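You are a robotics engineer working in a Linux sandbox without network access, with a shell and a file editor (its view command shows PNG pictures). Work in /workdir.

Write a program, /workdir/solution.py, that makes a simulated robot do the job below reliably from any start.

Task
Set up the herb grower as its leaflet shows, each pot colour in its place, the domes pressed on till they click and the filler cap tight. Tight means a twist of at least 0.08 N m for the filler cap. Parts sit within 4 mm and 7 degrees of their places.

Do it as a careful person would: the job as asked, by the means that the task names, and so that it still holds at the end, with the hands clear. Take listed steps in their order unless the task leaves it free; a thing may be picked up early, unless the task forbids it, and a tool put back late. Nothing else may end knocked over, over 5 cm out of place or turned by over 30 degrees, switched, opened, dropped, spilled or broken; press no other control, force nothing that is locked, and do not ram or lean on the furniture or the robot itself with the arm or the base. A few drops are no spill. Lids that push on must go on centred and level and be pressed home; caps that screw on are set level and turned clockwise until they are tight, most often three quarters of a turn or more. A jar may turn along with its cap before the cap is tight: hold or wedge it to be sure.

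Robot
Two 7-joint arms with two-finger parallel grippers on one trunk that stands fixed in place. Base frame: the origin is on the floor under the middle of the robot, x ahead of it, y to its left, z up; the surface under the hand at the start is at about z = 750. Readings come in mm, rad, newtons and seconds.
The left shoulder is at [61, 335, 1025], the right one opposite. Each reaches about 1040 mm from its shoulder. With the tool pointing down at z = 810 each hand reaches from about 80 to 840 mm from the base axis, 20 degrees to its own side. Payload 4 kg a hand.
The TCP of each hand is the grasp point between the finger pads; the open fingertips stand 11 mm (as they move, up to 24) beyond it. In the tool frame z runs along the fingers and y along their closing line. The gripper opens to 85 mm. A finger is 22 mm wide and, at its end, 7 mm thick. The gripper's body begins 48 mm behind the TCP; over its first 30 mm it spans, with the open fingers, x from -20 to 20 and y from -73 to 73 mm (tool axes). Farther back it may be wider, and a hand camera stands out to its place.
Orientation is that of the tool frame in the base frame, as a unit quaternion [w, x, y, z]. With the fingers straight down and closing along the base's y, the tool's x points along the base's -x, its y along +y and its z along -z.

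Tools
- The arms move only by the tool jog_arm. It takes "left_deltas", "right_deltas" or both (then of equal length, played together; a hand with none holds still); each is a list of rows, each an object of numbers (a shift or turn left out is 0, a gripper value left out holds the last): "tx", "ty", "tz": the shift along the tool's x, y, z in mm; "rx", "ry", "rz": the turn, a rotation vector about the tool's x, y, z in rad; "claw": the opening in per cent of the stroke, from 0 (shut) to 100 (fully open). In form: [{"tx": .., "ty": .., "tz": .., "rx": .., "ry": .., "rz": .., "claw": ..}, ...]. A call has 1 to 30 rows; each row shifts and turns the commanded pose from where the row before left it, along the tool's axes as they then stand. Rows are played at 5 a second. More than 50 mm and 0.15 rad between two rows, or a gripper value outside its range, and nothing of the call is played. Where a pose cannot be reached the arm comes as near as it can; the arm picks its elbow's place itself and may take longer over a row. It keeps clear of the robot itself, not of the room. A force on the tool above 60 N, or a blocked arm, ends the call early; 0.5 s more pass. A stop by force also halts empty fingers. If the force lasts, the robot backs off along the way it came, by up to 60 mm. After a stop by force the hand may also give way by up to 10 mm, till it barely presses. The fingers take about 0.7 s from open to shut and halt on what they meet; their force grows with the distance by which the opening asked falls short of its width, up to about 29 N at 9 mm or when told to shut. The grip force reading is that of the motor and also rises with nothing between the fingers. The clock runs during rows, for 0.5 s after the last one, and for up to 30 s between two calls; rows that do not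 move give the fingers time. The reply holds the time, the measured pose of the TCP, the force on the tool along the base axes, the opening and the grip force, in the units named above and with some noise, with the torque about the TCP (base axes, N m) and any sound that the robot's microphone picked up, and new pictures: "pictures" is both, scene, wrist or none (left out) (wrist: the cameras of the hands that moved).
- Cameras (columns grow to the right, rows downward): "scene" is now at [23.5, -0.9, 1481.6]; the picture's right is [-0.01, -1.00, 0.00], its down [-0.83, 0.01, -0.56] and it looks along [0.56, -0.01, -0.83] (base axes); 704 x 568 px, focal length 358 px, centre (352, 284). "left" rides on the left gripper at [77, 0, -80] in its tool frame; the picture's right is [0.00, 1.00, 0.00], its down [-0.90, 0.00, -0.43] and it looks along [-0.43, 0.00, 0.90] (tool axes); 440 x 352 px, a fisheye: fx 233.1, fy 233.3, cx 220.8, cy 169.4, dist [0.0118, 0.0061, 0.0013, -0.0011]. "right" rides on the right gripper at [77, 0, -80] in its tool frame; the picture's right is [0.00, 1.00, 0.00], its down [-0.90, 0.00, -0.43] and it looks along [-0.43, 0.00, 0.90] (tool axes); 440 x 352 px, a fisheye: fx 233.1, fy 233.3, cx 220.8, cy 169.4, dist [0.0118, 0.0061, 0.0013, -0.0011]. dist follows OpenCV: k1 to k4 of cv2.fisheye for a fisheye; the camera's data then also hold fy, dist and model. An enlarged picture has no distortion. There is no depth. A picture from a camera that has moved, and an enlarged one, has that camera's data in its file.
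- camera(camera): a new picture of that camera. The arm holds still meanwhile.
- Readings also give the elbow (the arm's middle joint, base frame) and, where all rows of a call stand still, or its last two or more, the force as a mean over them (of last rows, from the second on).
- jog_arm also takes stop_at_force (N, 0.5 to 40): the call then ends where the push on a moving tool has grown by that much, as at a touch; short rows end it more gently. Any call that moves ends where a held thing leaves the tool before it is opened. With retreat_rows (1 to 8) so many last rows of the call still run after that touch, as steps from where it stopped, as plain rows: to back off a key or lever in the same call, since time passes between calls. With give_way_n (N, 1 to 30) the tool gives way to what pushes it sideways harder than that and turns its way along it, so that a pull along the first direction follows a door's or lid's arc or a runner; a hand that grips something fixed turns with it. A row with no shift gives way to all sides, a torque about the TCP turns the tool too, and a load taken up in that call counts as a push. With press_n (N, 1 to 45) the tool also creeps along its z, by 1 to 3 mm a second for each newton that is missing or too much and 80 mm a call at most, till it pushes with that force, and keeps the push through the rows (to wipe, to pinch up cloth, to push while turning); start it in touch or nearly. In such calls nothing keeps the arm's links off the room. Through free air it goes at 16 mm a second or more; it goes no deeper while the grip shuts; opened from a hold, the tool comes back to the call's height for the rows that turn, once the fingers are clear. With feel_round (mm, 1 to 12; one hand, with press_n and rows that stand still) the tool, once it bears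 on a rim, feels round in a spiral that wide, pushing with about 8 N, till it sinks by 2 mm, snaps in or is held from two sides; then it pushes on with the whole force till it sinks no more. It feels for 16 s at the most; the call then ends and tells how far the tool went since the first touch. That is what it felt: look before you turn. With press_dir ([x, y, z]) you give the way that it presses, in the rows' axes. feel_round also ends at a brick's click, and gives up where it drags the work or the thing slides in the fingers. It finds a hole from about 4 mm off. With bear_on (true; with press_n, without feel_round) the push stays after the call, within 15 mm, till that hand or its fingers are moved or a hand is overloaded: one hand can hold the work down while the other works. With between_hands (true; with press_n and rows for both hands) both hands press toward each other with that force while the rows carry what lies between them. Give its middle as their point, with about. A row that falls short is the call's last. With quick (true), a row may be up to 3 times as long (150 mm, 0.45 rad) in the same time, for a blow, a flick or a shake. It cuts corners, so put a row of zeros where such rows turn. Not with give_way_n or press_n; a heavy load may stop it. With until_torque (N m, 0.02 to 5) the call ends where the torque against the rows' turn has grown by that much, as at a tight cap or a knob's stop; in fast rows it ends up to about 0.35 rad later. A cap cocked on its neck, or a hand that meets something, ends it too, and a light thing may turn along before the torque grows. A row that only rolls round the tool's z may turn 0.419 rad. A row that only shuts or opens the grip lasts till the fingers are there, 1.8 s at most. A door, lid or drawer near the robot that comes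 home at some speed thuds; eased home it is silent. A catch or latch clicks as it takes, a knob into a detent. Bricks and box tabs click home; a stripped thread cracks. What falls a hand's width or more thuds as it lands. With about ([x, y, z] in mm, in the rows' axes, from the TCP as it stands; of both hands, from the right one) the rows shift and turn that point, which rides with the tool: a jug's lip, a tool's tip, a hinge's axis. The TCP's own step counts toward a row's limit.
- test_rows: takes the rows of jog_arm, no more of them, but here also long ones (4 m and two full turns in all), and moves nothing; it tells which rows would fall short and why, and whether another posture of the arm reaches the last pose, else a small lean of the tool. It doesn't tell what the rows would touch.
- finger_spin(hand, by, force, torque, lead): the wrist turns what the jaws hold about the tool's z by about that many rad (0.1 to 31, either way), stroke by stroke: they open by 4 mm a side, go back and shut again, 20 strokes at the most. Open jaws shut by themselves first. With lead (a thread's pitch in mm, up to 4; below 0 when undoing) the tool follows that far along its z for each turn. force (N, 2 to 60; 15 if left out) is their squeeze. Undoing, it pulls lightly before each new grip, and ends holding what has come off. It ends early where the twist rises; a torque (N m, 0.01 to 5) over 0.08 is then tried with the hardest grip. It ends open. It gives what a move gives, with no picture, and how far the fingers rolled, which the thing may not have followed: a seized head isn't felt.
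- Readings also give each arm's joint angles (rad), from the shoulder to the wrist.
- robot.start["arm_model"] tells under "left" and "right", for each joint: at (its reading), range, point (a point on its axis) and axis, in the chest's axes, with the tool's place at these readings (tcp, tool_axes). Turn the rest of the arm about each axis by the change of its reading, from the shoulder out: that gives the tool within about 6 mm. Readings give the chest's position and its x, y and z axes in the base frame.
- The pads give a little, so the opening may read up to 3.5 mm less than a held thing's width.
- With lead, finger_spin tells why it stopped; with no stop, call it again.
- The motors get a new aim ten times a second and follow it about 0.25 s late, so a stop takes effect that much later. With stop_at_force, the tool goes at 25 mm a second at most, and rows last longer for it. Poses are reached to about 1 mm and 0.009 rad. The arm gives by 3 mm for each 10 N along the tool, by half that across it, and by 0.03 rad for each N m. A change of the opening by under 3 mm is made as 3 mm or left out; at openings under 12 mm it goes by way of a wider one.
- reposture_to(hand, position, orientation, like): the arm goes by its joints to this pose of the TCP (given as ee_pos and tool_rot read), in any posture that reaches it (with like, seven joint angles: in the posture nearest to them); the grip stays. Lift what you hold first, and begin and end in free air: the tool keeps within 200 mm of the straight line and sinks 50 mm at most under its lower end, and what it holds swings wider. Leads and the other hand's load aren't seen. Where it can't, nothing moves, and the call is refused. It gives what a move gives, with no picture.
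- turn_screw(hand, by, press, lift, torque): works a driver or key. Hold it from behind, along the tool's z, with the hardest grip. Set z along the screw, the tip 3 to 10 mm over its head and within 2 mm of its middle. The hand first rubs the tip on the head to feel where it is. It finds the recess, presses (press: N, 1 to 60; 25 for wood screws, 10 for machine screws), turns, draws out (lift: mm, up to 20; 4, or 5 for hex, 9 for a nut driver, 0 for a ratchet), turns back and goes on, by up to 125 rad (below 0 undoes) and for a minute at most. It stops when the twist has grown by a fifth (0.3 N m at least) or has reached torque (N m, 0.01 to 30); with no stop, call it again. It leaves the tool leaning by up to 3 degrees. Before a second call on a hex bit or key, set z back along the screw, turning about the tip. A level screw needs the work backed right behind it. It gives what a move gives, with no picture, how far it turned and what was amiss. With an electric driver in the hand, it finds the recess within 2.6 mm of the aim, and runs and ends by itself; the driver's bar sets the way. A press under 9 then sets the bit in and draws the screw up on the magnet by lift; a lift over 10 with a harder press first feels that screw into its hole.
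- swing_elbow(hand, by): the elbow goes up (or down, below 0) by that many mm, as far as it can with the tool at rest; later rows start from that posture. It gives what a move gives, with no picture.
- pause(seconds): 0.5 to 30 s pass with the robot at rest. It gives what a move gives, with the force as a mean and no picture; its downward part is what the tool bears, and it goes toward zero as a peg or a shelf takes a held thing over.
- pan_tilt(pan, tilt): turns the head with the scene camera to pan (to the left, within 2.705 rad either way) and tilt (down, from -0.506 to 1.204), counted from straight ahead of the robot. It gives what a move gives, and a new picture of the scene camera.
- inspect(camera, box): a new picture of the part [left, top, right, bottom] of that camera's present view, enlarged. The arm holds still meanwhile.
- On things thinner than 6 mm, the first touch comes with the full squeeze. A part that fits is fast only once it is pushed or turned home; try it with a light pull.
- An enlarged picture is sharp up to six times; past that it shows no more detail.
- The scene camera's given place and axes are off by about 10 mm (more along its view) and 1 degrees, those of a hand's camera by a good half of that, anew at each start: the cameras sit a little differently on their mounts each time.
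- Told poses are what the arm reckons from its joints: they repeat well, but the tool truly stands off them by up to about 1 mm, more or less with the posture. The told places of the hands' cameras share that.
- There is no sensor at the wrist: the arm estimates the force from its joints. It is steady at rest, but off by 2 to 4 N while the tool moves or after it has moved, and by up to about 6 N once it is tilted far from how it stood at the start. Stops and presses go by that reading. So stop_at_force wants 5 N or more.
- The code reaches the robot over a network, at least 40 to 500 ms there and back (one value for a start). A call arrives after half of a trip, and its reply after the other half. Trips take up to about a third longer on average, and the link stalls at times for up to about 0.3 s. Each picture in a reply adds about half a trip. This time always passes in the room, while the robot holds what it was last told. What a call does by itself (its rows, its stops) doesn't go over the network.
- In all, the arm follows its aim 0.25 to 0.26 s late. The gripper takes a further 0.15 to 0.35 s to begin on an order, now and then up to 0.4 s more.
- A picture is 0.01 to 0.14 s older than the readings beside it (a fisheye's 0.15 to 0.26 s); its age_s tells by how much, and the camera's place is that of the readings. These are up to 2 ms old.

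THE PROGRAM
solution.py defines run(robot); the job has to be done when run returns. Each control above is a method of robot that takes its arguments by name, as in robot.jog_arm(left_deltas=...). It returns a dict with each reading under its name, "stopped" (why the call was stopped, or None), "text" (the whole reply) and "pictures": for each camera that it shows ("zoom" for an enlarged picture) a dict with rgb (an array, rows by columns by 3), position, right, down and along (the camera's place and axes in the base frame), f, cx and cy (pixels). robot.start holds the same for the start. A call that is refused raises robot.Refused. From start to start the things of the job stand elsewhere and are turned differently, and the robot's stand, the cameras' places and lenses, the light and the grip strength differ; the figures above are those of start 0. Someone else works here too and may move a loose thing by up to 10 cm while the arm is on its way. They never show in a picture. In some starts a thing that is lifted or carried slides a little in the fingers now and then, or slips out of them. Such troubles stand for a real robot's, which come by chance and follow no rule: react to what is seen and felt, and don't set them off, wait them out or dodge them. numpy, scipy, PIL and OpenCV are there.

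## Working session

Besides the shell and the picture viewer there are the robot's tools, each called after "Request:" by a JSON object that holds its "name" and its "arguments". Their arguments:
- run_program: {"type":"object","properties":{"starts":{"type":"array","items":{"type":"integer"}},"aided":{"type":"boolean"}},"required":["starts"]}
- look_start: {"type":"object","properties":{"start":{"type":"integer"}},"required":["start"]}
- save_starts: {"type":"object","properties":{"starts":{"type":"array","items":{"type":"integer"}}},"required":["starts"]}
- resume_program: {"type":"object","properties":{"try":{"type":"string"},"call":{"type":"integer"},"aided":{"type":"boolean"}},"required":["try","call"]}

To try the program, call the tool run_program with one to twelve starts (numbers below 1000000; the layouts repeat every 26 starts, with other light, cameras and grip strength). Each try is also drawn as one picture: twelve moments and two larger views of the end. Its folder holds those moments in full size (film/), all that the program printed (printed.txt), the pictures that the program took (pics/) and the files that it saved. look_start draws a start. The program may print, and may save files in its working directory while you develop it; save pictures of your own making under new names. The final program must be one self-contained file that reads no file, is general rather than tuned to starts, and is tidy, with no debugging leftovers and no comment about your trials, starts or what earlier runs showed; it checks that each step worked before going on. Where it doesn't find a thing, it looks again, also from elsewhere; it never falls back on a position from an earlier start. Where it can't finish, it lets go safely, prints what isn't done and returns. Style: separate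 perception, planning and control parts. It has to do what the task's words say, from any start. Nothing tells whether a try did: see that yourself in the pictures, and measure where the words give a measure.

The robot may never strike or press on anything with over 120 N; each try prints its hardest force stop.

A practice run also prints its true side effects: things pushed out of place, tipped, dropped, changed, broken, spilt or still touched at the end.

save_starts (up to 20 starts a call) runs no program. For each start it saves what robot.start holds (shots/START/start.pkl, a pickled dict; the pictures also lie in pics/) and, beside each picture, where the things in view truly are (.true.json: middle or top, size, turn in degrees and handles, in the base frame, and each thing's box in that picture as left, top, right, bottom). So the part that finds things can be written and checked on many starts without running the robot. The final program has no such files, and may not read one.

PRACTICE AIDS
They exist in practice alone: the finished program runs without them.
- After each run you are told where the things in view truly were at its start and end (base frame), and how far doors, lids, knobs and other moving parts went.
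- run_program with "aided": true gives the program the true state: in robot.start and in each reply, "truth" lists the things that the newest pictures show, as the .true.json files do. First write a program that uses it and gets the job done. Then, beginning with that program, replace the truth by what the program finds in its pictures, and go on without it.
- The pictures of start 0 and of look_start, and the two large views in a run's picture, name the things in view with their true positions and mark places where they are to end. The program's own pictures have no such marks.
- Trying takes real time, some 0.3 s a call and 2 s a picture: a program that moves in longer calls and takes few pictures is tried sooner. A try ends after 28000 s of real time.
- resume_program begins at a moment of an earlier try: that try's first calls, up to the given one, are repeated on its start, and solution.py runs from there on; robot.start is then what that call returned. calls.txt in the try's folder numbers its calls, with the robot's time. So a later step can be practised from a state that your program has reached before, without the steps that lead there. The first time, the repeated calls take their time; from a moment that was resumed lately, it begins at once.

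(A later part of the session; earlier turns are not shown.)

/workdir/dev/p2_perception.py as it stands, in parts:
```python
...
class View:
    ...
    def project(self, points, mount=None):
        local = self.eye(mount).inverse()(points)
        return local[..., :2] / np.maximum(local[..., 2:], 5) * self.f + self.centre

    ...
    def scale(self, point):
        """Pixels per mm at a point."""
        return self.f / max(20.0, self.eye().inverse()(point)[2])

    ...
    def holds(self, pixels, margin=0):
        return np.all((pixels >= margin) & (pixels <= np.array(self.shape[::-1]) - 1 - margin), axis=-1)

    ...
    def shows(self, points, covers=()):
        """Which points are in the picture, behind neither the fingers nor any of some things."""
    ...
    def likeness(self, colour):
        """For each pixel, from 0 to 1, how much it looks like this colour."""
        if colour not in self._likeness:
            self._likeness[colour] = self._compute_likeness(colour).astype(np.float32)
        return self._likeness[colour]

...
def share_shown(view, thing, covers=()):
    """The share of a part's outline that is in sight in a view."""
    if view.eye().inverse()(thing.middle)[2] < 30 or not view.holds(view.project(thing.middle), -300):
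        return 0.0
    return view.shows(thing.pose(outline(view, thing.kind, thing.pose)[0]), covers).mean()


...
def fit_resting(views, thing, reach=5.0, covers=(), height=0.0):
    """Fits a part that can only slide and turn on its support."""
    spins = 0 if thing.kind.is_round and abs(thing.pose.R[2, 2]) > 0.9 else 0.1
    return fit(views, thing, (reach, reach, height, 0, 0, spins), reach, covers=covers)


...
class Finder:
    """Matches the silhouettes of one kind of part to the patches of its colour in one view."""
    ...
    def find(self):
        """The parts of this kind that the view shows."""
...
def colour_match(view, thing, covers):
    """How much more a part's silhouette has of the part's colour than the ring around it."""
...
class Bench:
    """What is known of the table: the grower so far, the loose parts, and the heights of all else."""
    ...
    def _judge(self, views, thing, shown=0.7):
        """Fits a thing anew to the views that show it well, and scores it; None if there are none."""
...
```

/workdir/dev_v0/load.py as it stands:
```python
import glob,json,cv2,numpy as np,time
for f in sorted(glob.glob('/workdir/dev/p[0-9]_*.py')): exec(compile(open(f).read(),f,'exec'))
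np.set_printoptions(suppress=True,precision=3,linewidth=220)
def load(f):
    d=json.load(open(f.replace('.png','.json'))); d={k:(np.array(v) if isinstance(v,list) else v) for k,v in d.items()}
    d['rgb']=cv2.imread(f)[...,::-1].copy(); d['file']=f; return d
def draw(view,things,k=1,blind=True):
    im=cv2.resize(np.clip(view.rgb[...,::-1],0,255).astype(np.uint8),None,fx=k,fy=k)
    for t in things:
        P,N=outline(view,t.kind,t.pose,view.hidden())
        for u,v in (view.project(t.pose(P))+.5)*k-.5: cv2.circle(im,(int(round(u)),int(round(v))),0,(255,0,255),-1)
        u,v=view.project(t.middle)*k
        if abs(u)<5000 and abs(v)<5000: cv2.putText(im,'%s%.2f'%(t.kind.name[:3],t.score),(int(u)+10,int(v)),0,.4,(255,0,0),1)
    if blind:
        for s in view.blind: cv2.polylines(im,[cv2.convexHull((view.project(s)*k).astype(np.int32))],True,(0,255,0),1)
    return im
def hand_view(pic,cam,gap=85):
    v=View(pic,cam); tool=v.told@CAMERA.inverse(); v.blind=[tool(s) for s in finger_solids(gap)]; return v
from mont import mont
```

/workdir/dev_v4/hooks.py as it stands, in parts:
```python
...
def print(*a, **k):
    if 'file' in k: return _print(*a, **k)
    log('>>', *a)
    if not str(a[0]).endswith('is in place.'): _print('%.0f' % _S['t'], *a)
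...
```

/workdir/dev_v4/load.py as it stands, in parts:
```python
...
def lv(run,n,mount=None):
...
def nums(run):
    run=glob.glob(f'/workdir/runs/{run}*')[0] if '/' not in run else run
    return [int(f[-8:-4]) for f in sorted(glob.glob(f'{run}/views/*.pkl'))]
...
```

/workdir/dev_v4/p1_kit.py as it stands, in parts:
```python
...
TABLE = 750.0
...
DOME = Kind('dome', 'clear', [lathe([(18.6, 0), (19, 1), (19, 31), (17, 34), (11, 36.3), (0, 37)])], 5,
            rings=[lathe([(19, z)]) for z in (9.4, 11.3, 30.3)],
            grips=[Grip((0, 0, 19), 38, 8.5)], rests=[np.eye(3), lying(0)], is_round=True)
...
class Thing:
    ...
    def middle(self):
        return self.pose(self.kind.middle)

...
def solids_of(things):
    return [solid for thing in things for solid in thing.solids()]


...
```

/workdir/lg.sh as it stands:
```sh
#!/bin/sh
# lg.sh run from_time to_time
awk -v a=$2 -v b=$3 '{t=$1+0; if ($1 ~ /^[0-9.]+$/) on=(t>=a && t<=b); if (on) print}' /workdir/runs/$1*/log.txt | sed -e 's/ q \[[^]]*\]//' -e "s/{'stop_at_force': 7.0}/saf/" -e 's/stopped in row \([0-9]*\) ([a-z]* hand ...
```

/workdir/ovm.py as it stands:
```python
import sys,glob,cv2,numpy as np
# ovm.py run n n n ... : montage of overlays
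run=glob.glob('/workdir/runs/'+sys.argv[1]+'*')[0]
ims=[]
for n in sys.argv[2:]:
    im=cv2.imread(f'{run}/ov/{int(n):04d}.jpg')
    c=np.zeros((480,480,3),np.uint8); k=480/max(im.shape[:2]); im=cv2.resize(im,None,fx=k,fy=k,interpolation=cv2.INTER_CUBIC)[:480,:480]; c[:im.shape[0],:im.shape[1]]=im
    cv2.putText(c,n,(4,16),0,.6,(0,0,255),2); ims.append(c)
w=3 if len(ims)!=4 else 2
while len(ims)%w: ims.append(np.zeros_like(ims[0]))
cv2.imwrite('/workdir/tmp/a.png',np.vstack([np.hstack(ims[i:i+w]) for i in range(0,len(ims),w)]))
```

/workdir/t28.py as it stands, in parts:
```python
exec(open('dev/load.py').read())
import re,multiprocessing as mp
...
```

```bash
cd /workdir; cp -r dev dev_v5; ./lg.sh 019_start29 355 425 230
```

```text
 361.0 #230 r 21 [ 564.2 -501.2 864.1] yaw -90 tilt 25 F [-0.4, -1.2, -0.3] g 84.8 
 361.0 notice [231] 0.5s plug [ 563.1 -536.2 777. ] 0.98; dome [ 649.1 -511.3 768.5] 0.83
 361.0 fit 231 plug q 1.00 moved [-0. 0. 0.] [-0. -0. 0.] true-err [ 0.1 -1.2 0. ] tilt 0 yaw 68.0
 361.0 plan plug [ 563.1 -536.2 777. ] 0.7s cost 2.5 side -1 pick [ 563.1 -530.3 813.3] yaw -90 tilt 25 gap 50 drop 12.2 -> seat [532.5 -7. 851.2] yaw 75 tilt 25
 363.8 #233 r 3 [ 563.2 -530.7 844.8] yaw -90 tilt 25 F [0.3, -1.0, -0.2] g 50.8 
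 363.8 fit 234 plug q 1.00 moved [0.1 0.4 0. ] [ 0. -0. -0.] true-err [ 0.1 -0.8 0. ] tilt 0 yaw 68.0
 366.4 #235 r 8 {'stop_at_force': 7} [ 563.1 -530.3 812.5] yaw -90 tilt 25 F [-0.3, -0.3, 1.3] g 50.8 
 368.3 #236 r 1 [ 563.1 -530.4 812.9] yaw -90 tilt 25 F [-0.2, -0.5, 1.7] g 24.8 
 373.1 #238 r 29 [ 539.9 -145.3 920.3] yaw 32 tilt 10 F [-0.4, 1.2, 0.7] g 0.0 {'heard': 'thud'} S21 (right hand): the held thing left the tool 
 373.1 >> Looking again: the plug left the fingers.
 374.3 #239 r 3 [ 539.7 -145.1 960.9] yaw 32 tilt 10 F [1.5, 0.4, 0.6] g 0.0 
 375.6 #241 r 3 [ 574.6 -153.4 973.7] yaw 32 tilt 10 F [0.1, -0.6, 0.8] g 82.7 
 375.6 notice [242] 0.4s plug [ 613.8 -179. 761.2] tilt 87 0.77
 375.6 plan plug [ 613.8 -179. 761.2] 0.2s NONE
 375.6 plan plug [ 783.1 -480.7 777. ] 0.8s cost 2.0 side -1 pick [ 778.3 -480.7 813.2] yaw 0 tilt 20 gap 50 drop 12.2 -> seat [531.7 -5.4 851.1] yaw 60 tilt 20
 380.2 #244 r 11 [ 757. -481.2 868.2] yaw 0 tilt 20 F [-0.3, -0.2, -0.3] g 84.8 
 380.2 notice [245] 0.4s plug [ 783.2 -480.2 777. ] 0.97; filler cap [ 816. -536.5 757. ] 0.91
 380.2 fit 245 plug q 1.00 moved [ 0. -0. 0.] [-0. 0. -0.] true-err [ 0.2 -1.2 0. ] tilt 0 yaw -80.0
 380.2 plan plug [ 783.2 -480.2 777. ] 0.7s cost 2.0 side -1 pick [ 778.4 -480.2 813.2] yaw 0 tilt 20 gap 50 drop 12.2 -> seat [531.7 -5.4 851.1] yaw 60 tilt 20
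 382.7 #247 r 3 [ 777.9 -479.3 843.7] yaw 0 tilt 20 F [0.1, -0.7, 0.8] g 50.8 
 382.7 fit 248 plug q 1.00 moved [-0.5 -0.9 0. ] [ 0. -0. -0.] true-err [-0.3 -2.1 0. ] tilt 0 yaw -80.0
 385.3 #249 r 8 {'stop_at_force': 7} [ 778.3 -480.4 813.4] yaw -0 tilt 20 F [-0.1, -0.3, 1.9] g 50.8 
 386.8 #250 r 1 [ 778.3 -480.4 813.9] yaw -0 tilt 20 F [0.0, -0.3, 2.1] g 24.4 
 393.5 #252 r 30 [533.3 -4.4 922.6] yaw 60 tilt 20 F [0.8, -0.8, 0.8] g 23.9 
 393.5 fit 253 plug q 0.77 moved [ 0.2 -0.6 0. ] [ 0.2 -0.3 0. ] true-err [ 0.2 -2. -3.3] tilt 0 yaw -20.0
 393.5 fit 253 plug q 1.00 moved [0.6 0.4 1.8] [-0. 0.3 0. ] true-err [ 0.7 -0.8 -0. ] tilt 0 yaw -20.0
 393.5 fit 253 yellow pot q 0.89 moved [0.3 0.1 0. ] [-0. 0. 0.] true-err [ 0.8 -0.7 0.1] tilt 0 yaw -124.0
 393.5 fit 253 yellow pot q 0.95 moved [-0. -0. 1.2] [-0. 0. 0.] true-err [ 0.8 -0.7 1.3] tilt 0 yaw -124.0
 395.3 #254 r 3 [532. -4.5 903.4] yaw 60 tilt 20 F [0.0, 1.3, 1.7] g 23.9 
 397.1 #255 r 6 {'stop_at_force': 7} [532. -4.4 892.1] yaw 60 tilt 20 F [0.3, 0.9, 1.5] g 23.9 
 399.5 #256 r 8 {'stop_at_force': 7} [532.6 -4.1 860.4] yaw 60 tilt 20 F [0.3, -0.3, 0.8] g 23.9 
 400.7 #257 r 1 [532.3 -4.4 861.6] yaw 60 tilt 20 F [0.1, 0.2, 2.2] g 35.6 
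 401.9 #258 r 3 [532.4 -4.3 906.2] yaw 60 tilt 20 F [0.8, 0.0, 0.8] g 35.6 
 403.8 #260 r 3 [520.7 -26.1 896.5] yaw 60 tilt 20 F [0.8, -0.1, 0.5] g 85.3 
 403.8 fit 261 pot deck q 0.87 moved [-0.9 -0. 0. ] [ 0. -0. 0.] true-err [-0.2 -0.8 0.1] tilt 0 yaw -90.0
 403.8 fit 261 plug q 1.00 moved [1. 0.8 0.8] [-0.2 0.3 -0. ] true-err [-0.1 -0.9 0.6] tilt 0 yaw -20.0
 403.8 >> The plug is in place.
 403.8 == state 261 before plug 11
 403.8 plan plug [ 613.8 -179. 761.2] 0.1s NONE
 407.1 #263 r 11 [ 613.2 -179.2 873.3] yaw 0 tilt 0 F [-0.4, -0.2, 0.6] g 85.3 
 411.0 #266 r 15 [ 613. -178.8 853.7] yaw -90 tilt -0 F [1.1, -1.3, -0.2] g 85.3 
 418.0 #269 r 30 [ 613.6 -179.6 872.9] yaw 128 tilt -0 F [0.1, 1.0, 1.0] g 85.3 
 420.4 #270 r 9 [ 613.9 -179.1 872.5] yaw 180 tilt 0 F [-0.8, 0.3, 0.6] g 85.3 
 420.4 study [264, 267, 271] 5.0s plug [ 613.8 -179. 761.2] -> [ 615. -179.2 761.2] tilt 87 bottom 750.0 0.74 true-err [ 1. -1.2 0.2] tilt 87 yaw -106.0
 420.4 plan plug [ 615. -179.2 761.2] 0.1s NONE
 420.4 >> Starting this step anew: no grasp on a plug is free.
```

View /workdir/runs/019_start29/film.png

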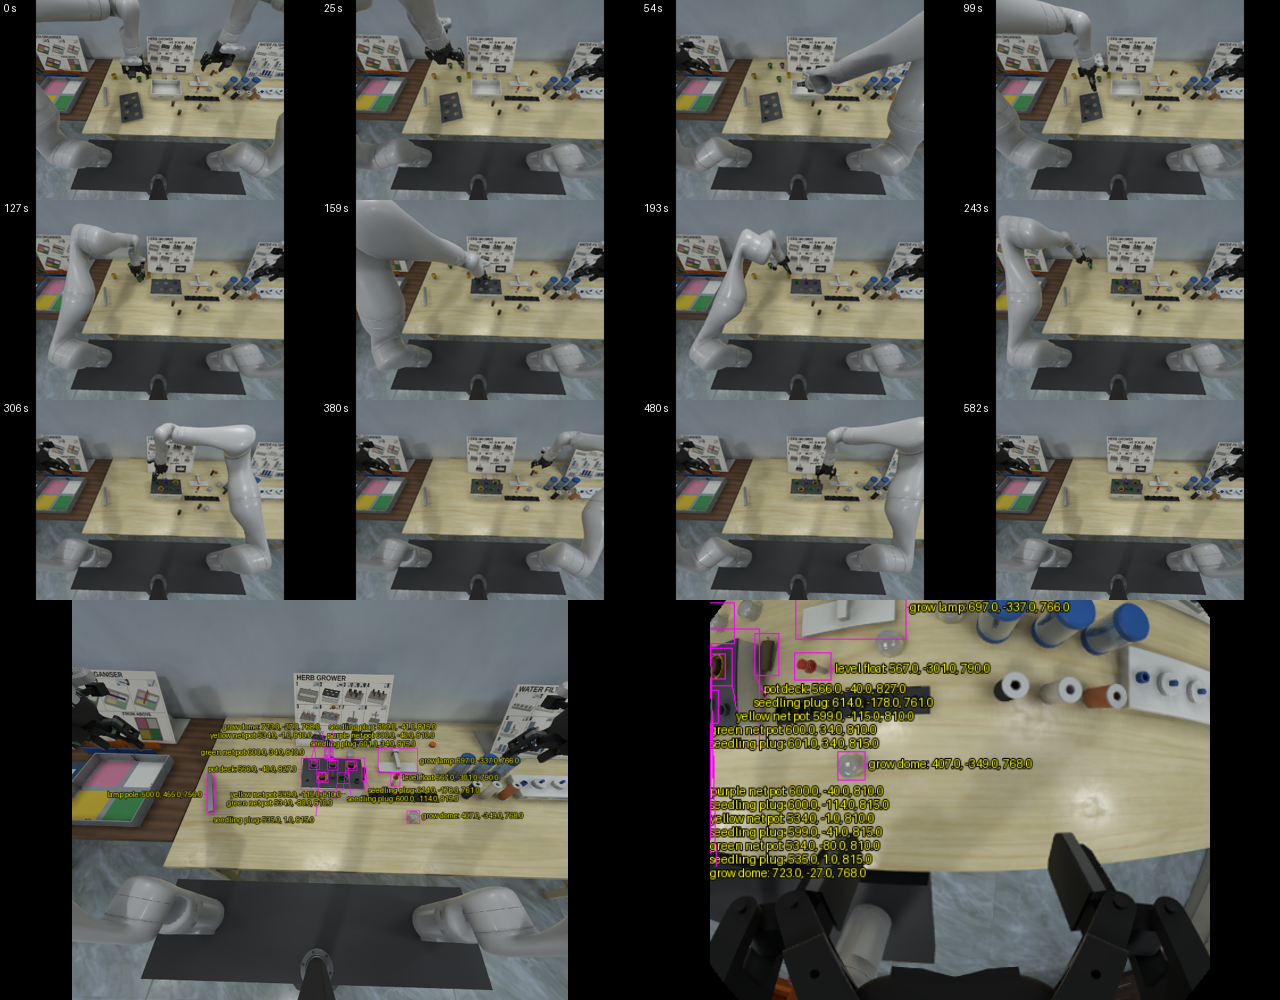

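```bash
cd /workdir; python3 ovm.py 019_start29 242 264 267 271
```

```text
(no output)
```

View /workdir/tmp/a.png

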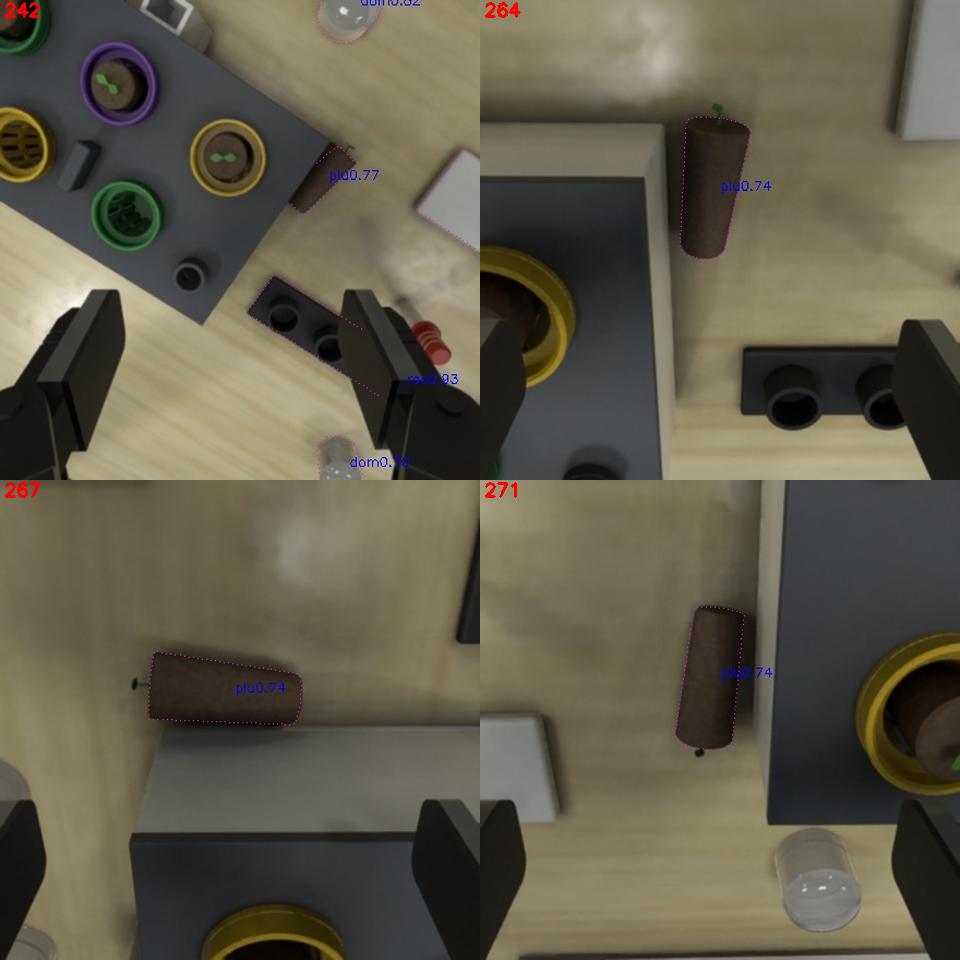

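```bash
cd /workdir; ./lg.sh 019_start44 600 760 200 | grep -vE "^ +[a-z]" | grep -v "#"; ./lg.sh 019_start41 415 700 200 | grep -vE "^ +[a-z]" | grep -vE "#.*F" | head -70
```

```text
 613.9 study [363, 366, 369] 2.8s dome [ 529. -644.1 768.5] -> None
 618.3 notice [372] 0.5s 
 621.5 notice [375] 1.2s dome [ 516.9 -524.6 769. ] tilt 90 0.60; lamp pole [ 615.1 -853.5 756. ] tilt 90 0.53
 621.5 plan dome [286.7 590.5 769. ] 1.6s cost 2.4 side 1 pick [295.4 590.6 784.9] yaw 0 tilt -40 gap 64 drop 0.0 -> STOP [380. 426.3 777.1] yaw -90 tilt 50
 629.7 notice [380] 1.1s 
 633.7 notice [383] 0.3s 
 648.4 study [388, 391, 394] 3.0s dome [ 516.9 -524.6 769. ] -> None
 648.4 >> Starting this step anew: no grasp on a dome is free.
 672.2 notice [400, 403, 406, 409] 6.6s lamp [ 708.4 -270.1 765.9] 0.97
 694.2 notice [414, 417, 420, 423] 6.3s lamp [ 708.1 -270.2 765.9] 0.95
 712.8 study [426, 429, 432] 3.2s dome [ 532.3 -723.6 769. ] -> None
 712.8 >> Starting this step anew: no grasp on a dome is free.
 738.2 notice [438, 441, 444, 447] 6.1s lamp [ 708.1 -270.2 765.9] 0.95
 418.9 notice [269] 0.4s dome [700.6 6.3 768.5] 0.96
 418.9 fit 269 dome q 0.98 moved [-0. -0. -0.] [-0. -0. 0.] 
 418.9 plan dome [700.6 6.3 768.5] 0.2s cost 4.1 side 1 pick [697.8 7.9 785.2] yaw -30 tilt 15 gap 50 drop 0.0 -> seat [597.6 136.9 863.6] yaw -30 tilt 15
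 421.5 fit 272 dome q 0.98 moved [ 0.4 -0.2 -0. ] [-0. 0. 0.] 
 429.0 >> Looking again: the dome left the fingers.
 432.0 notice [280] 1.1s dome [693.2 36.8 768.5] 0.85
 432.0 plan dome [693.2 36.8 768.5] 17.5s cost 33.7 side 1 pick [692.1 37.1 784. ] yaw -15 tilt 5 gap 64 drop 0.0 -> STOP [578.9 380.5 784. ] yaw -15 tilt 5
 432.0 plan dome [ 578.6 -100.5 768.5] 1.0s cost 2.1 side -1 pick [ 577.8 -103.7 785.2] yaw 75 tilt 15 gap 64 drop 0.0 -> seat [598.8 132.4 863.6] yaw 60 tilt 15
 459.4 notice [285] 1.0s dome [578.6 -99.2 768.5] 0.93
 459.4 fit 285 dome q 0.88 moved [-0. -0. -0.] [-0. 0. 0.] true-err [0.6 0.8 0.5] tilt 0 yaw -81.0
 459.4 plan dome [578.6 -99.2 768.5] 0.7s cost 2.1 side -1 pick [ 577.7 -102.4 785.2] yaw 75 tilt 15 gap 64 drop 0.0 -> seat [598.8 132.4 863.6] yaw 60 tilt 15
 462.8 fit 288 dome q 0.97 moved [-0. 0.1 -0. ] [0. 0. 0.] true-err [0.6 0.9 0.5] tilt 0 yaw -81.0
 472.3 fit 293 dome q 0.99 moved [ 0.2 -0.2 -0. ] [ 0.1 -0. -0. ] true-err [0.1 0.2 0.4] tilt 0 yaw -96.0
 472.3 fit 293 dome q 0.75 moved [ 0. -0.1 -0.5] [ 0.6 -0.3 -0. ] true-err [ 1.2 2.7 -1.9] tilt 0 yaw -96.0
 472.3 fit 293 green pot q 0.82 moved [-0. -0.3 0. ] [-0. -0. 0.] true-err [ 0.4 -0. 0.1] tilt 0 yaw 69.0
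 472.3 fit 293 green pot q 0.97 moved [-0.1 0.1 1.2] [-0. -0. 0.] true-err [0.3 0.1 1.3] tilt 0 yaw 69.0
 487.2 fit 304 pot deck q 0.99 moved [-0.1 0.7 0. ] [ 0. 0. -0.] true-err [-0.1 0.7 0.1] tilt 0 yaw -90.0
 487.2 fit 304 dome q 1.00 moved [ 0.5 1. -0.6] [ 0. -0. 0.] true-err [-0.1 0.7 -0.7] tilt 0 yaw -97.0
 487.2 >> The dome is in place.
 487.2 == state 304 before dome 13
 487.2 plan dome [693.2 36.8 768.5] 3.6s cost 7.6 side -1 pick [695.7 27.4 783.5] yaw 105 tilt 50 gap 50 drop 0.0 -> STOP [570.3 260.7 783.5] yaw -0 tilt 50
 493.7 notice [307] 0.7s dome [694.8 37.1 768.5] 0.61; dome [787.6 163.8 769. ] tilt 90 0.51
 500.5 study [307, 310, 313] 4.7s dome [694.8 37.1 768.5] -> [693.6 35.9 768.5] tilt 180 bottom 750.0 0.77 
 500.5 plan dome [693.6 35.9 768.5] 1.2s cost 9.3 side -1 pick [695.9 27.3 783.3] yaw -75 tilt -45 gap 50 drop 0.0 -> STOP [700. -34.1 778. ] yaw 90 tilt 45
 513.0 fit 316 dome q 0.99 moved [-0.9 -0.8 -0. ] [-0. 0. -0.] 
 531.6 plan dome [699.8 -19.4 769.1] 0.2s cost 7.1 side 1 pick [699.8 -10.7 785. ] yaw -90 tilt 40 gap 50 drop 0.0 -> seat [584.5 60.6 855.6] yaw -180 tilt -50
 541.0 notice [329] 0.9s dome [702.1 -19.2 769. ] tilt 90 0.70
 548.0 study [329, 332, 335] 4.8s dome [702.1 -19.2 769. ] -> [702.4 -19.4 769. ] tilt 90 bottom 750.0 0.74 
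 548.0 plan dome [702.4 -19.4 769. ] 0.2s cost 7.2 side 1 pick [702.4 -10.8 784.9] yaw -90 tilt 40 gap 50 drop 0.0 -> seat [584.5 60.7 855.5] yaw -180 tilt -50
 555.4 fit 338 dome q 0.94 moved [ 0. -0.8 -0. ] [-0. 0. 0.] 
 565.7 fit 343 dome q 0.85 moved [ 0. -0.1 -0. ] [0.3 0. 0. ] 
 565.7 fit 343 dome q 0.84 moved [-0.5 -0. -0.2] [ 0.2 -0.1 0. ] 
 565.7 fit 343 purple pot q 0.62 moved [ 0.2 -0.4 0. ] [-0. 0. 0.] true-err [ 2.1 -1.2 0.1] tilt 0 yaw 82.0
 565.7 fit 343 purple pot q 0.71 moved [-0.9 0.1 0.6] [0. 0. 0.] true-err [ 1.2 -1.2 0.7] tilt 0 yaw 82.0
 592.7 fit 352 dome q 0.82 moved [-0. 0.1 0.1] [ 0.3 0. -0. ] 
 592.7 fit 352 dome q 0.94 moved [-0.7 -0.2 0.2] [ 0. -0.7 -0. ] 
 592.7 fit 352 purple pot q 0.61 moved [ 0.2 0.1 -0. ] [ 0. 0. -0.] true-err [ 2.3 -0.1 0.1] tilt 0 yaw 79.0
 592.7 fit 352 purple pot q 0.75 moved [-0.9 -0.2 0.7] [0. 0. 0.] true-err [ 1.4 -0.3 0.8] tilt 0 yaw 79.0
 619.9 fit 361 dome q 0.93 moved [ 0. -0.2 0.1] [ 0.1 0. -0. ] 
 619.9 fit 361 dome q 0.95 moved [-0.8 -0.4 0. ] [ 0.1 -0.4 -0. ] 
 619.9 fit 361 purple pot q 0.66 moved [ 0.5 -0.3 0. ] [ 0. -0. -0.] true-err [ 2.8 -0.8 0.1] tilt 0 yaw 76.0
 619.9 fit 361 purple pot q 0.72 moved [-0.6 -0. 0.4] [0. 0. 0.] true-err [ 2.2 -0.9 0.5] tilt 0 yaw 76.0
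 645.1 >> Putting the dome back: the dome does not go in.
 659.5 fit 375 pot deck q 1.00 moved [0.6 0.2 0. ] [-0. 0. -0.8] true-err [ 0.9 -0.6 0.1] tilt 0 yaw -91.0
 659.5 fit 375 pot deck q 1.00 moved [0. 0. 0.] [-0. 0. -0.] true-err [ 0.9 -0.6 0.1] tilt 0 yaw -91.0
 663.9 fit 378 pot deck q 1.00 moved [ 0.1 -0. 0. ] [-0. -0. 0.] true-err [ 1. -0.6 0.1] tilt 0 yaw -91.0
 663.9 fit 378 dome q 0.71 moved [-3.5 1.1 -5.7] [-0. 0.1 0. ] 
 668.2 fit 381 pot deck q 0.92 moved [-1.1 -0.4 0. ] [-0. -0. -0.] true-err [-0.2 -1. 0.1] tilt 0 yaw -91.0
 668.2 fit 381 dome q 0.44 moved [-0.8 2. -9.5] [-0.3 0.2 0.1] 
 668.2 plan dome [702.2 -19.3 769. ] 0.7s cost 3.7 side 1 pick [702.3 -11.6 785.4] yaw 90 tilt -35 gap 64 drop 0.0 -> STOP [700. 155.2 776.3] yaw -90 tilt 55
 673.3 notice [384] 0.5s dome [702.9 -18.9 769. ] tilt 90 0.72
 680.0 study [384, 387, 390] 3.4s dome [702.9 -18.9 769. ] -> None
 687.7 notice [393] 1.2s lamp [ 685.4 -196.5 765.9] 0.97; dome [709.5 75.7 768.5] 0.71
 687.7 plan dome [709.5 75.7 768.5] 0.4s cost 2.1 side 1 pick [706.7 74. 785.2] yaw 30 tilt 15 gap 64 drop 0.0 -> seat [588. 60.9 863.6] yaw -46 tilt 15
 691.9 notice [396] 0.5s dome [711. 76.5 769. ] tilt 90 0.76
 699.2 study [396, 399, 402] 3.7s dome [711. 76.5 769. ] -> [710.9 76.6 769. ] tilt 90 bottom 750.0 0.76 
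 699.2 plan dome [710.9 76.6 769. ] 0.2s cost 4.3 side 1 pick [711. 88.1 781.4] yaw -91 tilt 60 gap 64 drop 0.3 -> seat [596.6 69.1 858.4] yaw 59 tilt -30
```

```bash
cd /workdir; grep -E "dome" runs/019_start44/log.txt | cut -c1-200 | sed -n 1,12p; echo ...; ./lg.sh 019_start44 560 800 220 | grep -E "dome|==|>>" | grep -v fit| cut -c1-220
```

```text
       dome [ 785.7 -405.2  768.5] 0.89
       dome [ 731.2 -121.   768.5] 0.79
       dome [ 589.6 -160.1  768.5] 0.78
       dome [ 581.1 -288.   768.5] 0.77
       dome [ 529.  -644.1  768.5] 0.73
       dome [286.7 590.5 769. ] tilt 90 0.65
 419.2 == state 264 before dome 12
 419.2   plan dome [ 731.2 -121.   768.5] 0.8s cost 2.3 side -1 pick [ 729.6 -123.8  785.2] yaw -120 tilt -15 gap 64 drop 0.0 -> seat [599.8  81.  863.5] yaw -90 tilt -15
 428.1     notice [268] 0.8s dome [ 731.2 -121.1  768.5] 0.75
 428.1     fit 268 dome q 0.68 moved [0. 0. 0.] [-0. -0.  0.] true-err [ 0.2 -0.1  0.5] tilt 0 yaw 122.0
 435.2     study [268, 271, 274] 4.4s dome [ 731.2 -121.1  768.5] -> [ 731.3 -121.4  768.5] tilt 0 bottom 750.0 0.91 true-err [ 0.3 -0.4  0.5] tilt 0 yaw 122.0
 435.2   plan dome [ 731.3 -121.4  768.5] 0.6s cost 2.3 side -1 pick [ 729.7 -124.2  785.2] yaw -120 tilt -15 gap 64 drop 0.0 -> seat [599.3  81.  863.5] yaw -99 tilt -15
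...
 575.0 >> The dome is in place.
 575.0 == state 360 before dome 16
 575.0 plan dome [ 529. -644.1 768.5] 34.2s cost 32.7 side -1 pick [ 529. -644.1 783.2] yaw -15 tilt 0 gap 64 drop 0.0 -> STOP [ 580. -229.7 783.2] yaw 30 tilt -0
 613.9 study [363, 366, 369] 2.8s dome [ 529. -644.1 768.5] -> None
 621.5 notice [375] 1.2s dome [ 516.9 -524.6 769. ] tilt 90 0.60; lamp pole [ 615.1 -853.5 756. ] tilt 90 0.53
 621.5 plan dome [286.7 590.5 769. ] 1.6s cost 2.4 side 1 pick [295.4 590.6 784.9] yaw 0 tilt -40 gap 64 drop 0.0 -> STOP [380. 426.3 777.1] yaw -90 tilt 50
 648.4 study [388, 391, 394] 3.0s dome [ 516.9 -524.6 769. ] -> None
 648.4 >> Starting this step anew: no grasp on a dome is free.
 dome [ 532.3 -723.6 769. ] tilt 90 0.60
 712.8 study [426, 429, 432] 3.2s dome [ 532.3 -723.6 769. ] -> None
 712.8 >> Starting this step anew: no grasp on a dome is free.
 dome [ 529.4 -725.8 769. ] tilt 90 0.54
 dome [ 528.3 -637. 768.5] 0.53
 dome [359.3 -4.8 768.5] 0.85
 dome [ 529.4 -725.8 769. ] tilt 90 0.54
 dome [ 528.3 -637. 768.5] 0.53
```

```bash
cd /workdir; cat > t29.py <<'E'
exec(open('dev/load.py').read())
run=sys.argv[1]; x,y=float(sys.argv[2]),float(sys.argv[3]); t0,t1=int(sys.argv[4]),int(sys.argv[5])
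ims=[]
for n in nums(run):
    if not t0<=n<=t1: continue
    v=lv(run,n); p=np.array([x,y,768.5]); u=v.project(p)
    if v.holds(u,10) and v.shows(p[None]).all():
        s=v.scale(p); h=int(60*s); 
        im=cv2.getRectSubPix(np.ascontiguousarray(v.raw[...,::-1]),(2*h,2*h),tuple(map(float,u)))
        lk=cv2.getRectSubPix((v.likeness('clear')*255).astype(np.uint8),(2*h,2*h),tuple(map(float,u)))
        im=np.vstack([cv2.resize(im,(200,200)),cv2.cvtColor(cv2.resize(lk,(200,200)),cv2.COLOR_GRAY2BGR)]); cv2.putText(im,str(n),(4,16),0,.6,(0,0,255),2); ims.append(im)
ims=ims[:14]; w=min(7,len(ims))
while len(ims)%w: ims.append(np.zeros_like(ims[0]))
cv2.imwrite('tmp/a.png',np.vstack([np.hstack(ims[i:i+w]) for i in range(0,len(ims),w)]))
E
python3 t29.py 019_start44 359.3 -4.8 0 470; python3 -c "
import cv2,numpy as np,glob
a=cv2.imread('/workdir/tmp/a.png'); ims=[cv2.resize(cv2.imread(f),(350,350)) for f in sorted(glob.glob('/workdir/runs/019_start44/ov/*.jpg'))[:8]]
b=np.vstack([np.hstack(ims[:4]),np.hstack(ims[4:])]); c=np.zeros((a.shape[0],1400,3),np.uint8); c[:,:a.shape[1]]=a
cv2.imwrite('/workdir/tmp/a.png',np.vstack([c,b]))"
```

```text
(no output)
```

View /workdir/tmp/a.png

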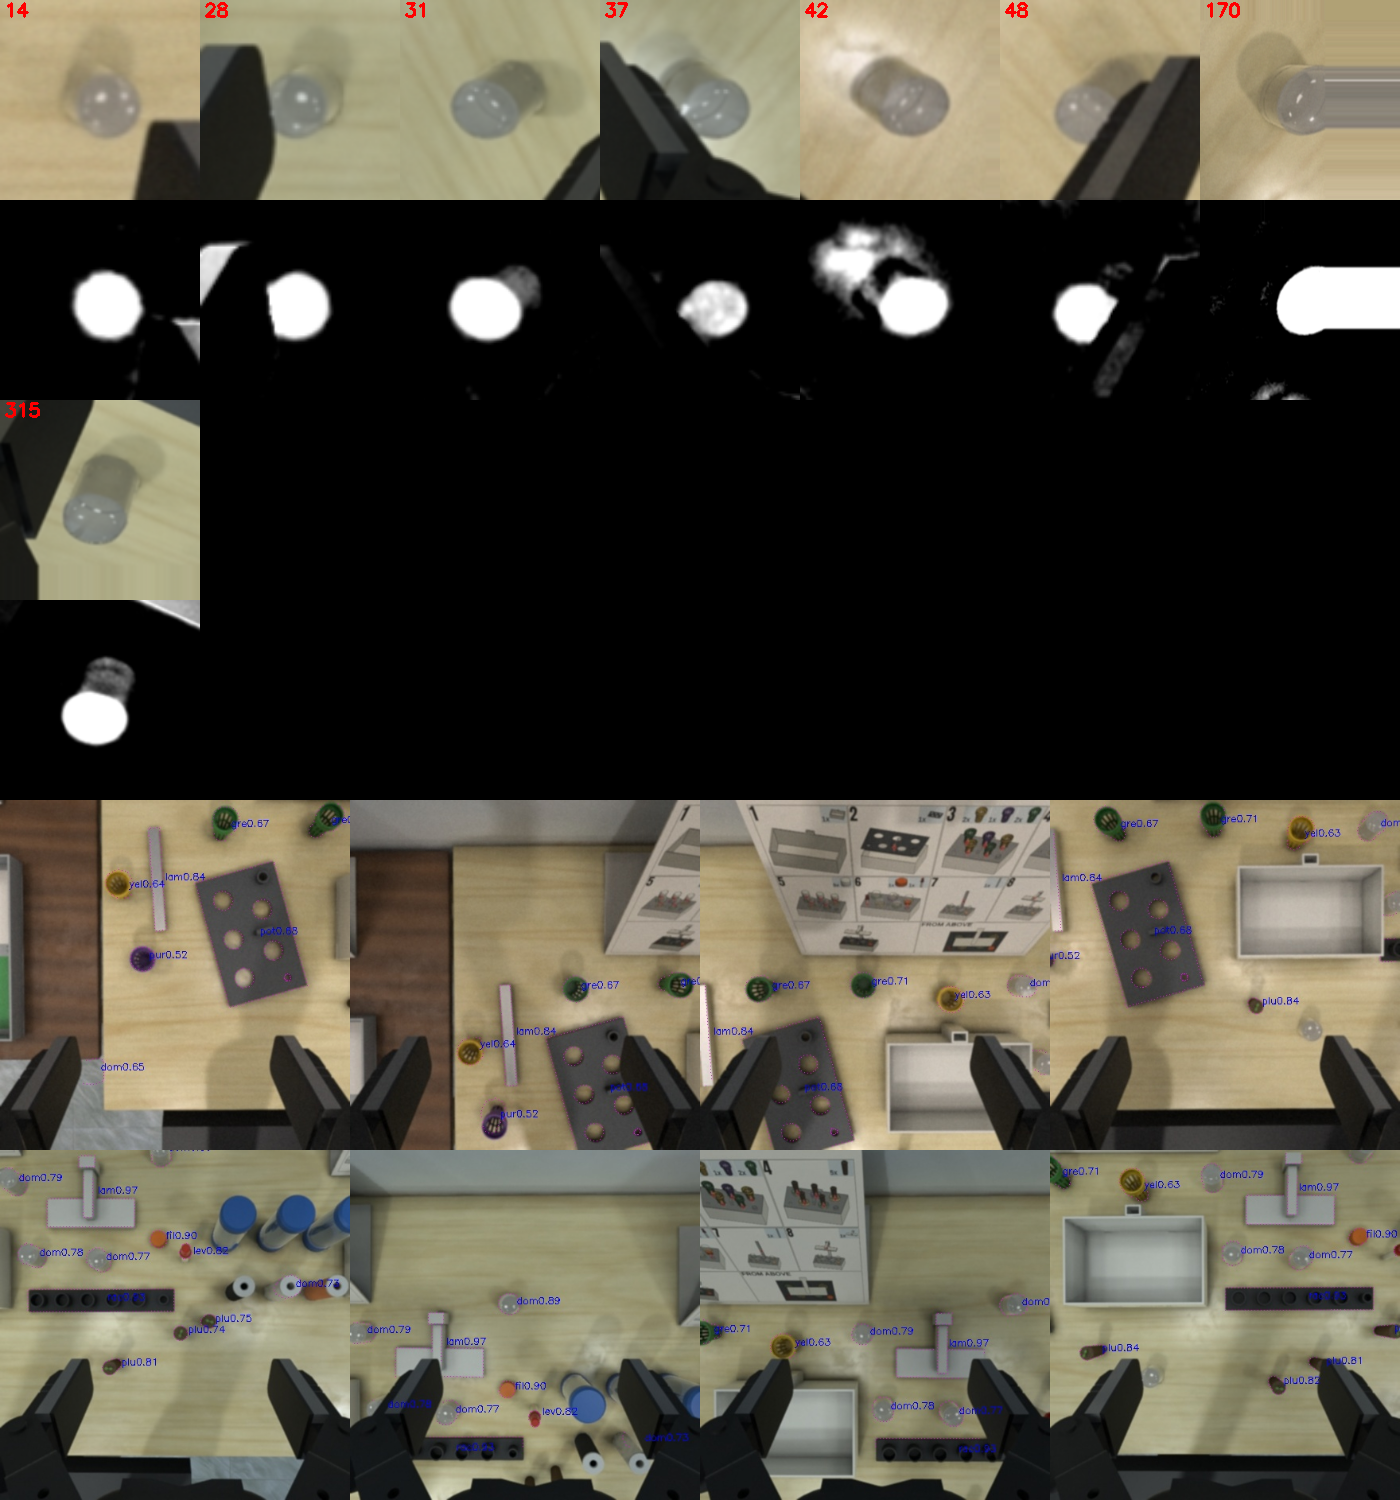

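```bash
cd /workdir; cat > t30.py <<'E'
exec(open('dev/load.py').read())
run='019_start44'; N=nums(run); print(N[:16]); V=[lv(run,n) for n in N[:8]]; tank=lv(run,N[14]).built[0]
b=Bench(tank)
for v in V:
    for t in Finder(v,DOME,TABLE,solids_of(b.built)).find():
        j=b._judge(V,t)
        print(v.n,t.middle,t.upright,'%.2f'%t.score,[round(share_shown(w,t,b.built),2) for w in V],j and (j.middle,round(j.score,2)))
        if abs(t.middle[0]-359)<20 and abs(t.middle[1])<30:
            W=[w for w in V if share_shown(w,t,b.built)>.7]
            print('   ',fit_resting(W,t)[1],[(w.n,fit_resting([w],t)[1],colour_match(w,t,[])) for w in W])
E
python3 t30.py
```

```text
[5, 8, 11, 14, 19, 22, 25, 28, 31, 34, 37, 42, 45, 48, 51, 54]
5 [564.61 467.74 768.5 ] True 0.51 [np.float64(1.0), np.float64(1.0), np.float64(0.22), np.float64(0.48), 0.0, 0.0, np.float64(0.0), np.float64(0.0)] (array([564.67, 467.43, 768.5 ]), np.float64(0.49))
5 [706.87 477.69 768.5 ] True 0.50 [np.float64(1.0), np.float64(1.0), np.float64(0.33), np.float64(0.31), 0.0, 0.0, np.float64(0.0), np.float64(0.0)] (array([709.01, 477.24, 768.5 ]), np.float64(0.46))
5 [609.05 470.2  768.5 ] True 0.48 [np.float64(1.0), np.float64(1.0), np.float64(0.48), np.float64(0.44), 0.0, 0.0, np.float64(0.0), np.float64(0.0)] (array([609.21, 469.27, 768.5 ]), np.float64(0.47))
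5 [287.37 591.4  769.  ] False 0.62 [np.float64(0.73), np.float64(0.0), np.float64(0.0), np.float64(0.0), 0.0, 0.0, np.float64(0.0), np.float64(0.0)] (array([286.72, 590.54, 769.  ]), np.float64(0.65))
8 [570.63 465.79 768.5 ] True 0.50 [np.float64(1.0), np.float64(1.0), np.float64(0.33), np.float64(0.48), 0.0, 0.0, np.float64(0.0), np.float64(0.0)] (array([572.54, 465.12, 768.5 ]), np.float64(0.51))
8 [717.01 477.48 768.5 ] True 0.49 [np.float64(1.0), np.float64(1.0), np.float64(0.33), np.float64(0.31), 0.0, 0.0, np.float64(0.0), np.float64(0.0)] (array([715.88, 475.75, 768.5 ]), np.float64(0.43))
8 [676.64 473.14 768.5 ] True 0.48 [np.float64(1.0), np.float64(1.0), np.float64(0.41), np.float64(0.39), 0.0, 0.0, np.float64(0.0), np.float64(0.0)] (array([679.74, 473.73, 768.5 ]), np.float64(0.42))
11 [ 730.91 -122.71  768.5 ] True 0.68 [np.float64(0.0), np.float64(0.0), np.float64(1.0), np.float64(1.0), np.float64(0.74), np.float64(0.68), np.float64(1.0), np.float64(1.0)] (array([ 731.23, -120.98,  768.5 ]), np.float64(0.79))
11 [571.46 469.63 769.  ] False 0.52 [np.float64(1.0), np.float64(1.0), np.float64(0.33), np.float64(0.44), 0.0, 0.0, np.float64(0.0), np.float64(0.0)] (array([574.91, 469.51, 769.  ]), np.float64(0.41))
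11 [ 585.57 -169.88  769.  ] False 0.59 [np.float64(0.0), np.float64(0.0), np.float64(0.44), np.float64(0.41), np.float64(1.0), np.float64(0.0), np.float64(1.0), np.float64(1.0)] (array([ 586.47, -167.56,  769.  ]), np.float64(0.39))
14 [ 733.39 -123.3   768.5 ] True 0.81 [np.float64(0.0), np.float64(0.0), np.float64(1.0), np.float64(1.0), np.float64(0.74), np.float64(0.68), np.float64(1.0), np.float64(1.0)] (array([ 731.37, -120.92,  768.5 ]), np.float64(0.8))
14 [561.45 470.31 769.  ] False 0.53 [np.float64(1.0), np.float64(1.0), np.float64(0.26), np.float64(0.44), 0.0, 0.0, np.float64(0.0), np.float64(0.0)] (array([563.4 , 469.73, 769.  ]), np.float64(0.45))
14 [609.91 473.14 769.  ] False 0.47 [np.float64(1.0), np.float64(1.0), np.float64(0.41), np.float64(0.37), 0.0, 0.0, np.float64(0.0), np.float64(0.0)] (array([610.6 , 473.33, 769.  ]), np.float64(0.29))
14 [652.76 474.61 769.  ] False 0.46 [np.float64(1.0), np.float64(1.0), np.float64(0.37), np.float64(0.36), 0.0, 0.0, np.float64(0.0), np.float64(0.0)] (array([653.92, 476.81, 769.  ]), np.float64(0.36))
14 [ 593.57 -170.65  769.  ] False 0.59 [np.float64(0.0), np.float64(0.0), np.float64(0.44), np.float64(0.41), np.float64(1.0), np.float64(0.0), np.float64(1.0), np.float64(1.0)] (array([ 594.75, -170.68,  769.  ]), np.float64(0.29))
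14 [353.8  -12.11 768.5 ] True 0.73 [np.float64(0.0), np.float64(0.0), np.float64(0.0), np.float64(0.79), np.float64(0.0), np.float64(0.0), np.float64(0.0), np.float64(0.78)] (array([352.25, -13.56, 768.5 ]), np.float64(0.48))
    0.358974358974359 [(14, np.float64(0.5), np.float64(0.790577846813909)), (28, np.float64(0.3), np.float64(0.49323924294689653))]
19 [ 783.8  -405.19  768.5 ] True 0.57 [0.0, 0.0, np.float64(0.0), np.float64(0.0), np.float64(0.46), np.float64(1.0), np.float64(1.0), np.float64(0.39)] (array([ 785.7 , -405.21,  768.5 ]), np.float64(0.89))
19 [ 754.51 -269.86  768.5 ] True 0.63 [np.float64(0.0), np.float64(0.0), np.float64(0.0), np.float64(0.0), np.float64(1.0), np.float64(1.0), np.float64(1.0), np.float64(0.81)] (array([ 752.58, -270.78,  768.5 ]), np.float64(0.56))
19 [ 720.27 -269.22  769.  ] False 0.46 [np.float64(0.0), np.float64(0.0), np.float64(0.0), np.float64(0.0), np.float64(1.0), np.float64(1.0), np.float64(1.0), np.float64(1.0)] (array([ 722.71, -269.27,  769.  ]), np.float64(0.34))
19 [ 731.93 -119.93  768.5 ] True 0.77 [np.float64(0.0), np.float64(0.0), np.float64(1.0), np.float64(1.0), np.float64(0.7), np.float64(0.6), np.float64(1.0), np.float64(1.0)] (array([ 731.26, -120.95,  768.5 ]), np.float64(0.79))
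19 [ 529.65 -735.81  769.  ] False 0.71 [0.0, 0.0, 0.0, 0.0, np.float64(0.69), np.float64(0.0), np.float64(0.0), np.float64(0.0)] None
19 [ 588.77 -158.24  768.5 ] True 0.80 [np.float64(0.0), np.float64(0.0), np.float64(0.26), np.float64(0.3), np.float64(1.0), np.float64(0.04), np.float64(1.0), np.float64(1.0)] (array([ 589.62, -160.1 ,  768.5 ]), np.float64(0.78))
19 [ 581.45 -286.8   768.5 ] True 0.81 [np.float64(0.0), np.float64(0.0), np.float64(0.0), np.float64(0.0), np.float64(1.0), np.float64(0.71), np.float64(1.0), np.float64(1.0)] (array([ 581.13, -287.95,  768.5 ]), np.float64(0.77))
19 [ 528.64 -645.42  768.5 ] True 0.66 [0.0, 0.0, 0.0, 0.0, np.float64(1.0), np.float64(0.2), np.float64(0.0), np.float64(0.0)] (array([ 528.98, -644.07,  768.5 ]), np.float64(0.73))
19 [ 521.35 -624.76  768.5 ] True 0.51 [0.0, 0.0, 0.0, 0.0, np.float64(1.0), np.float64(0.32), np.float64(0.0), np.float64(0.0)] (array([ 522.55, -624.83,  768.5 ]), np.float64(0.62))
19 [ 529.64 -561.18  768.5 ] True 0.75 [0.0, 0.0, np.float64(0.0), np.float64(0.0), np.float64(1.0), np.float64(0.71), np.float64(0.0), np.float64(0.0)] (array([ 530.14, -562.56,  768.5 ]), np.float64(0.41))
22 [ 786.22 -405.34  768.5 ] True 0.91 [0.0, 0.0, np.float64(0.0), np.float64(0.0), np.float64(0.42), np.float64(1.0), np.float64(1.0), np.float64(0.36)] (array([ 785.81, -405.22,  768.5 ]), np.float64(0.89))
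22 [ 752.02 -270.53  769.  ] False 0.58 [np.float64(0.0), np.float64(0.0), np.float64(0.0), np.float64(0.0), np.float64(0.93), np.float64(1.0), np.float64(1.0), np.float64(0.78)] (array([ 750.34, -271.62,  769.  ]), np.float64(0.49))
22 [ 731.34 -119.29  768.5 ] True 0.71 [np.float64(0.0), np.float64(0.0), np.float64(1.0), np.float64(1.0), np.float64(0.7), np.float64(0.6), np.float64(1.0), np.float64(1.0)] (array([ 731.21, -120.94,  768.5 ]), np.float64(0.8))
22 [ 577.6  -284.28  769.  ] False 0.69 [np.float64(0.0), np.float64(0.0), np.float64(0.0), np.float64(0.0), np.float64(1.0), np.float64(0.67), np.float64(1.0), np.float64(1.0)] (array([ 579.57, -287.49,  769.  ]), np.float64(0.58))
25 [ 786.03 -405.6   768.5 ] True 0.78 [0.0, 0.0, np.float64(0.0), np.float64(0.0), np.float64(0.42), np.float64(1.0), np.float64(1.0), np.float64(0.36)] (array([ 785.81, -405.19,  768.5 ]), np.float64(0.89))
25 [ 752.94 -273.02  768.5 ] True 0.56 [np.float64(0.0), np.float64(0.0), np.float64(0.0), np.float64(0.0), np.float64(1.0), np.float64(1.0), np.float64(1.0), np.float64(0.81)] (array([ 751.76, -271.41,  768.5 ]), np.float64(0.54))
25 [ 732.   -122.41  768.5 ] True 0.85 [np.float64(0.0), np.float64(0.0), np.float64(1.0), np.float64(1.0), np.float64(0.74), np.float64(0.68), np.float64(1.0), np.float64(1.0)] (array([ 731.26, -120.97,  768.5 ]), np.float64(0.8))
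25 [ 587.82 -160.22  768.5 ] True 0.77 [np.float64(0.0), np.float64(0.0), np.float64(0.3), np.float64(0.33), np.float64(1.0), np.float64(0.0), np.float64(1.0), np.float64(1.0)] (array([ 589.58, -160.15,  768.5 ]), np.float64(0.78))
25 [ 579.39 -289.58  768.5 ] True 0.75 [np.float64(0.0), np.float64(0.0), np.float64(0.0), np.float64(0.0), np.float64(1.0), np.float64(0.83), np.float64(1.0), np.float64(1.0)] (array([ 581.03, -288.14,  768.5 ]), np.float64(0.78))
28 [ 757.68 -271.64  768.5 ] True 0.60 [np.float64(0.0), np.float64(0.0), np.float64(0.0), np.float64(0.0), np.float64(0.88), np.float64(1.0), np.float64(1.0), np.float64(0.73)] (array([ 757.59, -274.08,  768.5 ]), np.float64(0.5))
28 [ 724.03 -270.69  768.5 ] True 0.46 [np.float64(0.0), np.float64(0.0), np.float64(0.0), np.float64(0.0), np.float64(1.0), np.float64(1.0), np.float64(1.0), np.float64(1.0)] (array([ 726.16, -269.45,  768.5 ]), np.float64(0.46))
28 [ 781.05 -399.8   769.  ] False 0.53 [0.0, 0.0, np.float64(0.0), np.float64(0.0), np.float64(0.46), np.float64(1.0), np.float64(1.0), np.float64(0.37)] (array([ 780.52, -400.91,  769.  ]), np.float64(0.43))
28 [ 732.8  -121.09  768.5 ] True 0.80 [np.float64(0.0), np.float64(0.0), np.float64(1.0), np.float64(1.0), np.float64(0.7), np.float64(0.68), np.float64(1.0), np.float64(1.0)] (array([ 731.33, -120.9 ,  768.5 ]), np.float64(0.8))
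28 [ 591.04 -159.26  768.5 ] True 0.81 [np.float64(0.0), np.float64(0.0), np.float64(0.3), np.float64(0.3), np.float64(1.0), np.float64(0.08), np.float64(1.0), np.float64(1.0)] (array([ 589.65, -160.1 ,  768.5 ]), np.float64(0.78))
28 [ 581.89 -288.4   768.5 ] True 0.79 [np.float64(0.0), np.float64(0.0), np.float64(0.0), np.float64(0.0), np.float64(1.0), np.float64(0.79), np.float64(1.0), np.float64(1.0)] (array([ 581.11, -288.05,  768.5 ]), np.float64(0.78))
28 [354.15   0.2  768.5 ] True 0.69 [np.float64(0.0), np.float64(0.0), np.float64(0.0), np.float64(1.0), np.float64(0.0), np.float64(0.0), np.float64(0.0), np.float64(0.61)] (array([356.24,  -1.48, 768.5 ]), np.float64(0.5))
    0.4166666666666667 [(14, np.float64(0.4166666666666667), np.float64(0.454749999552856))]
```

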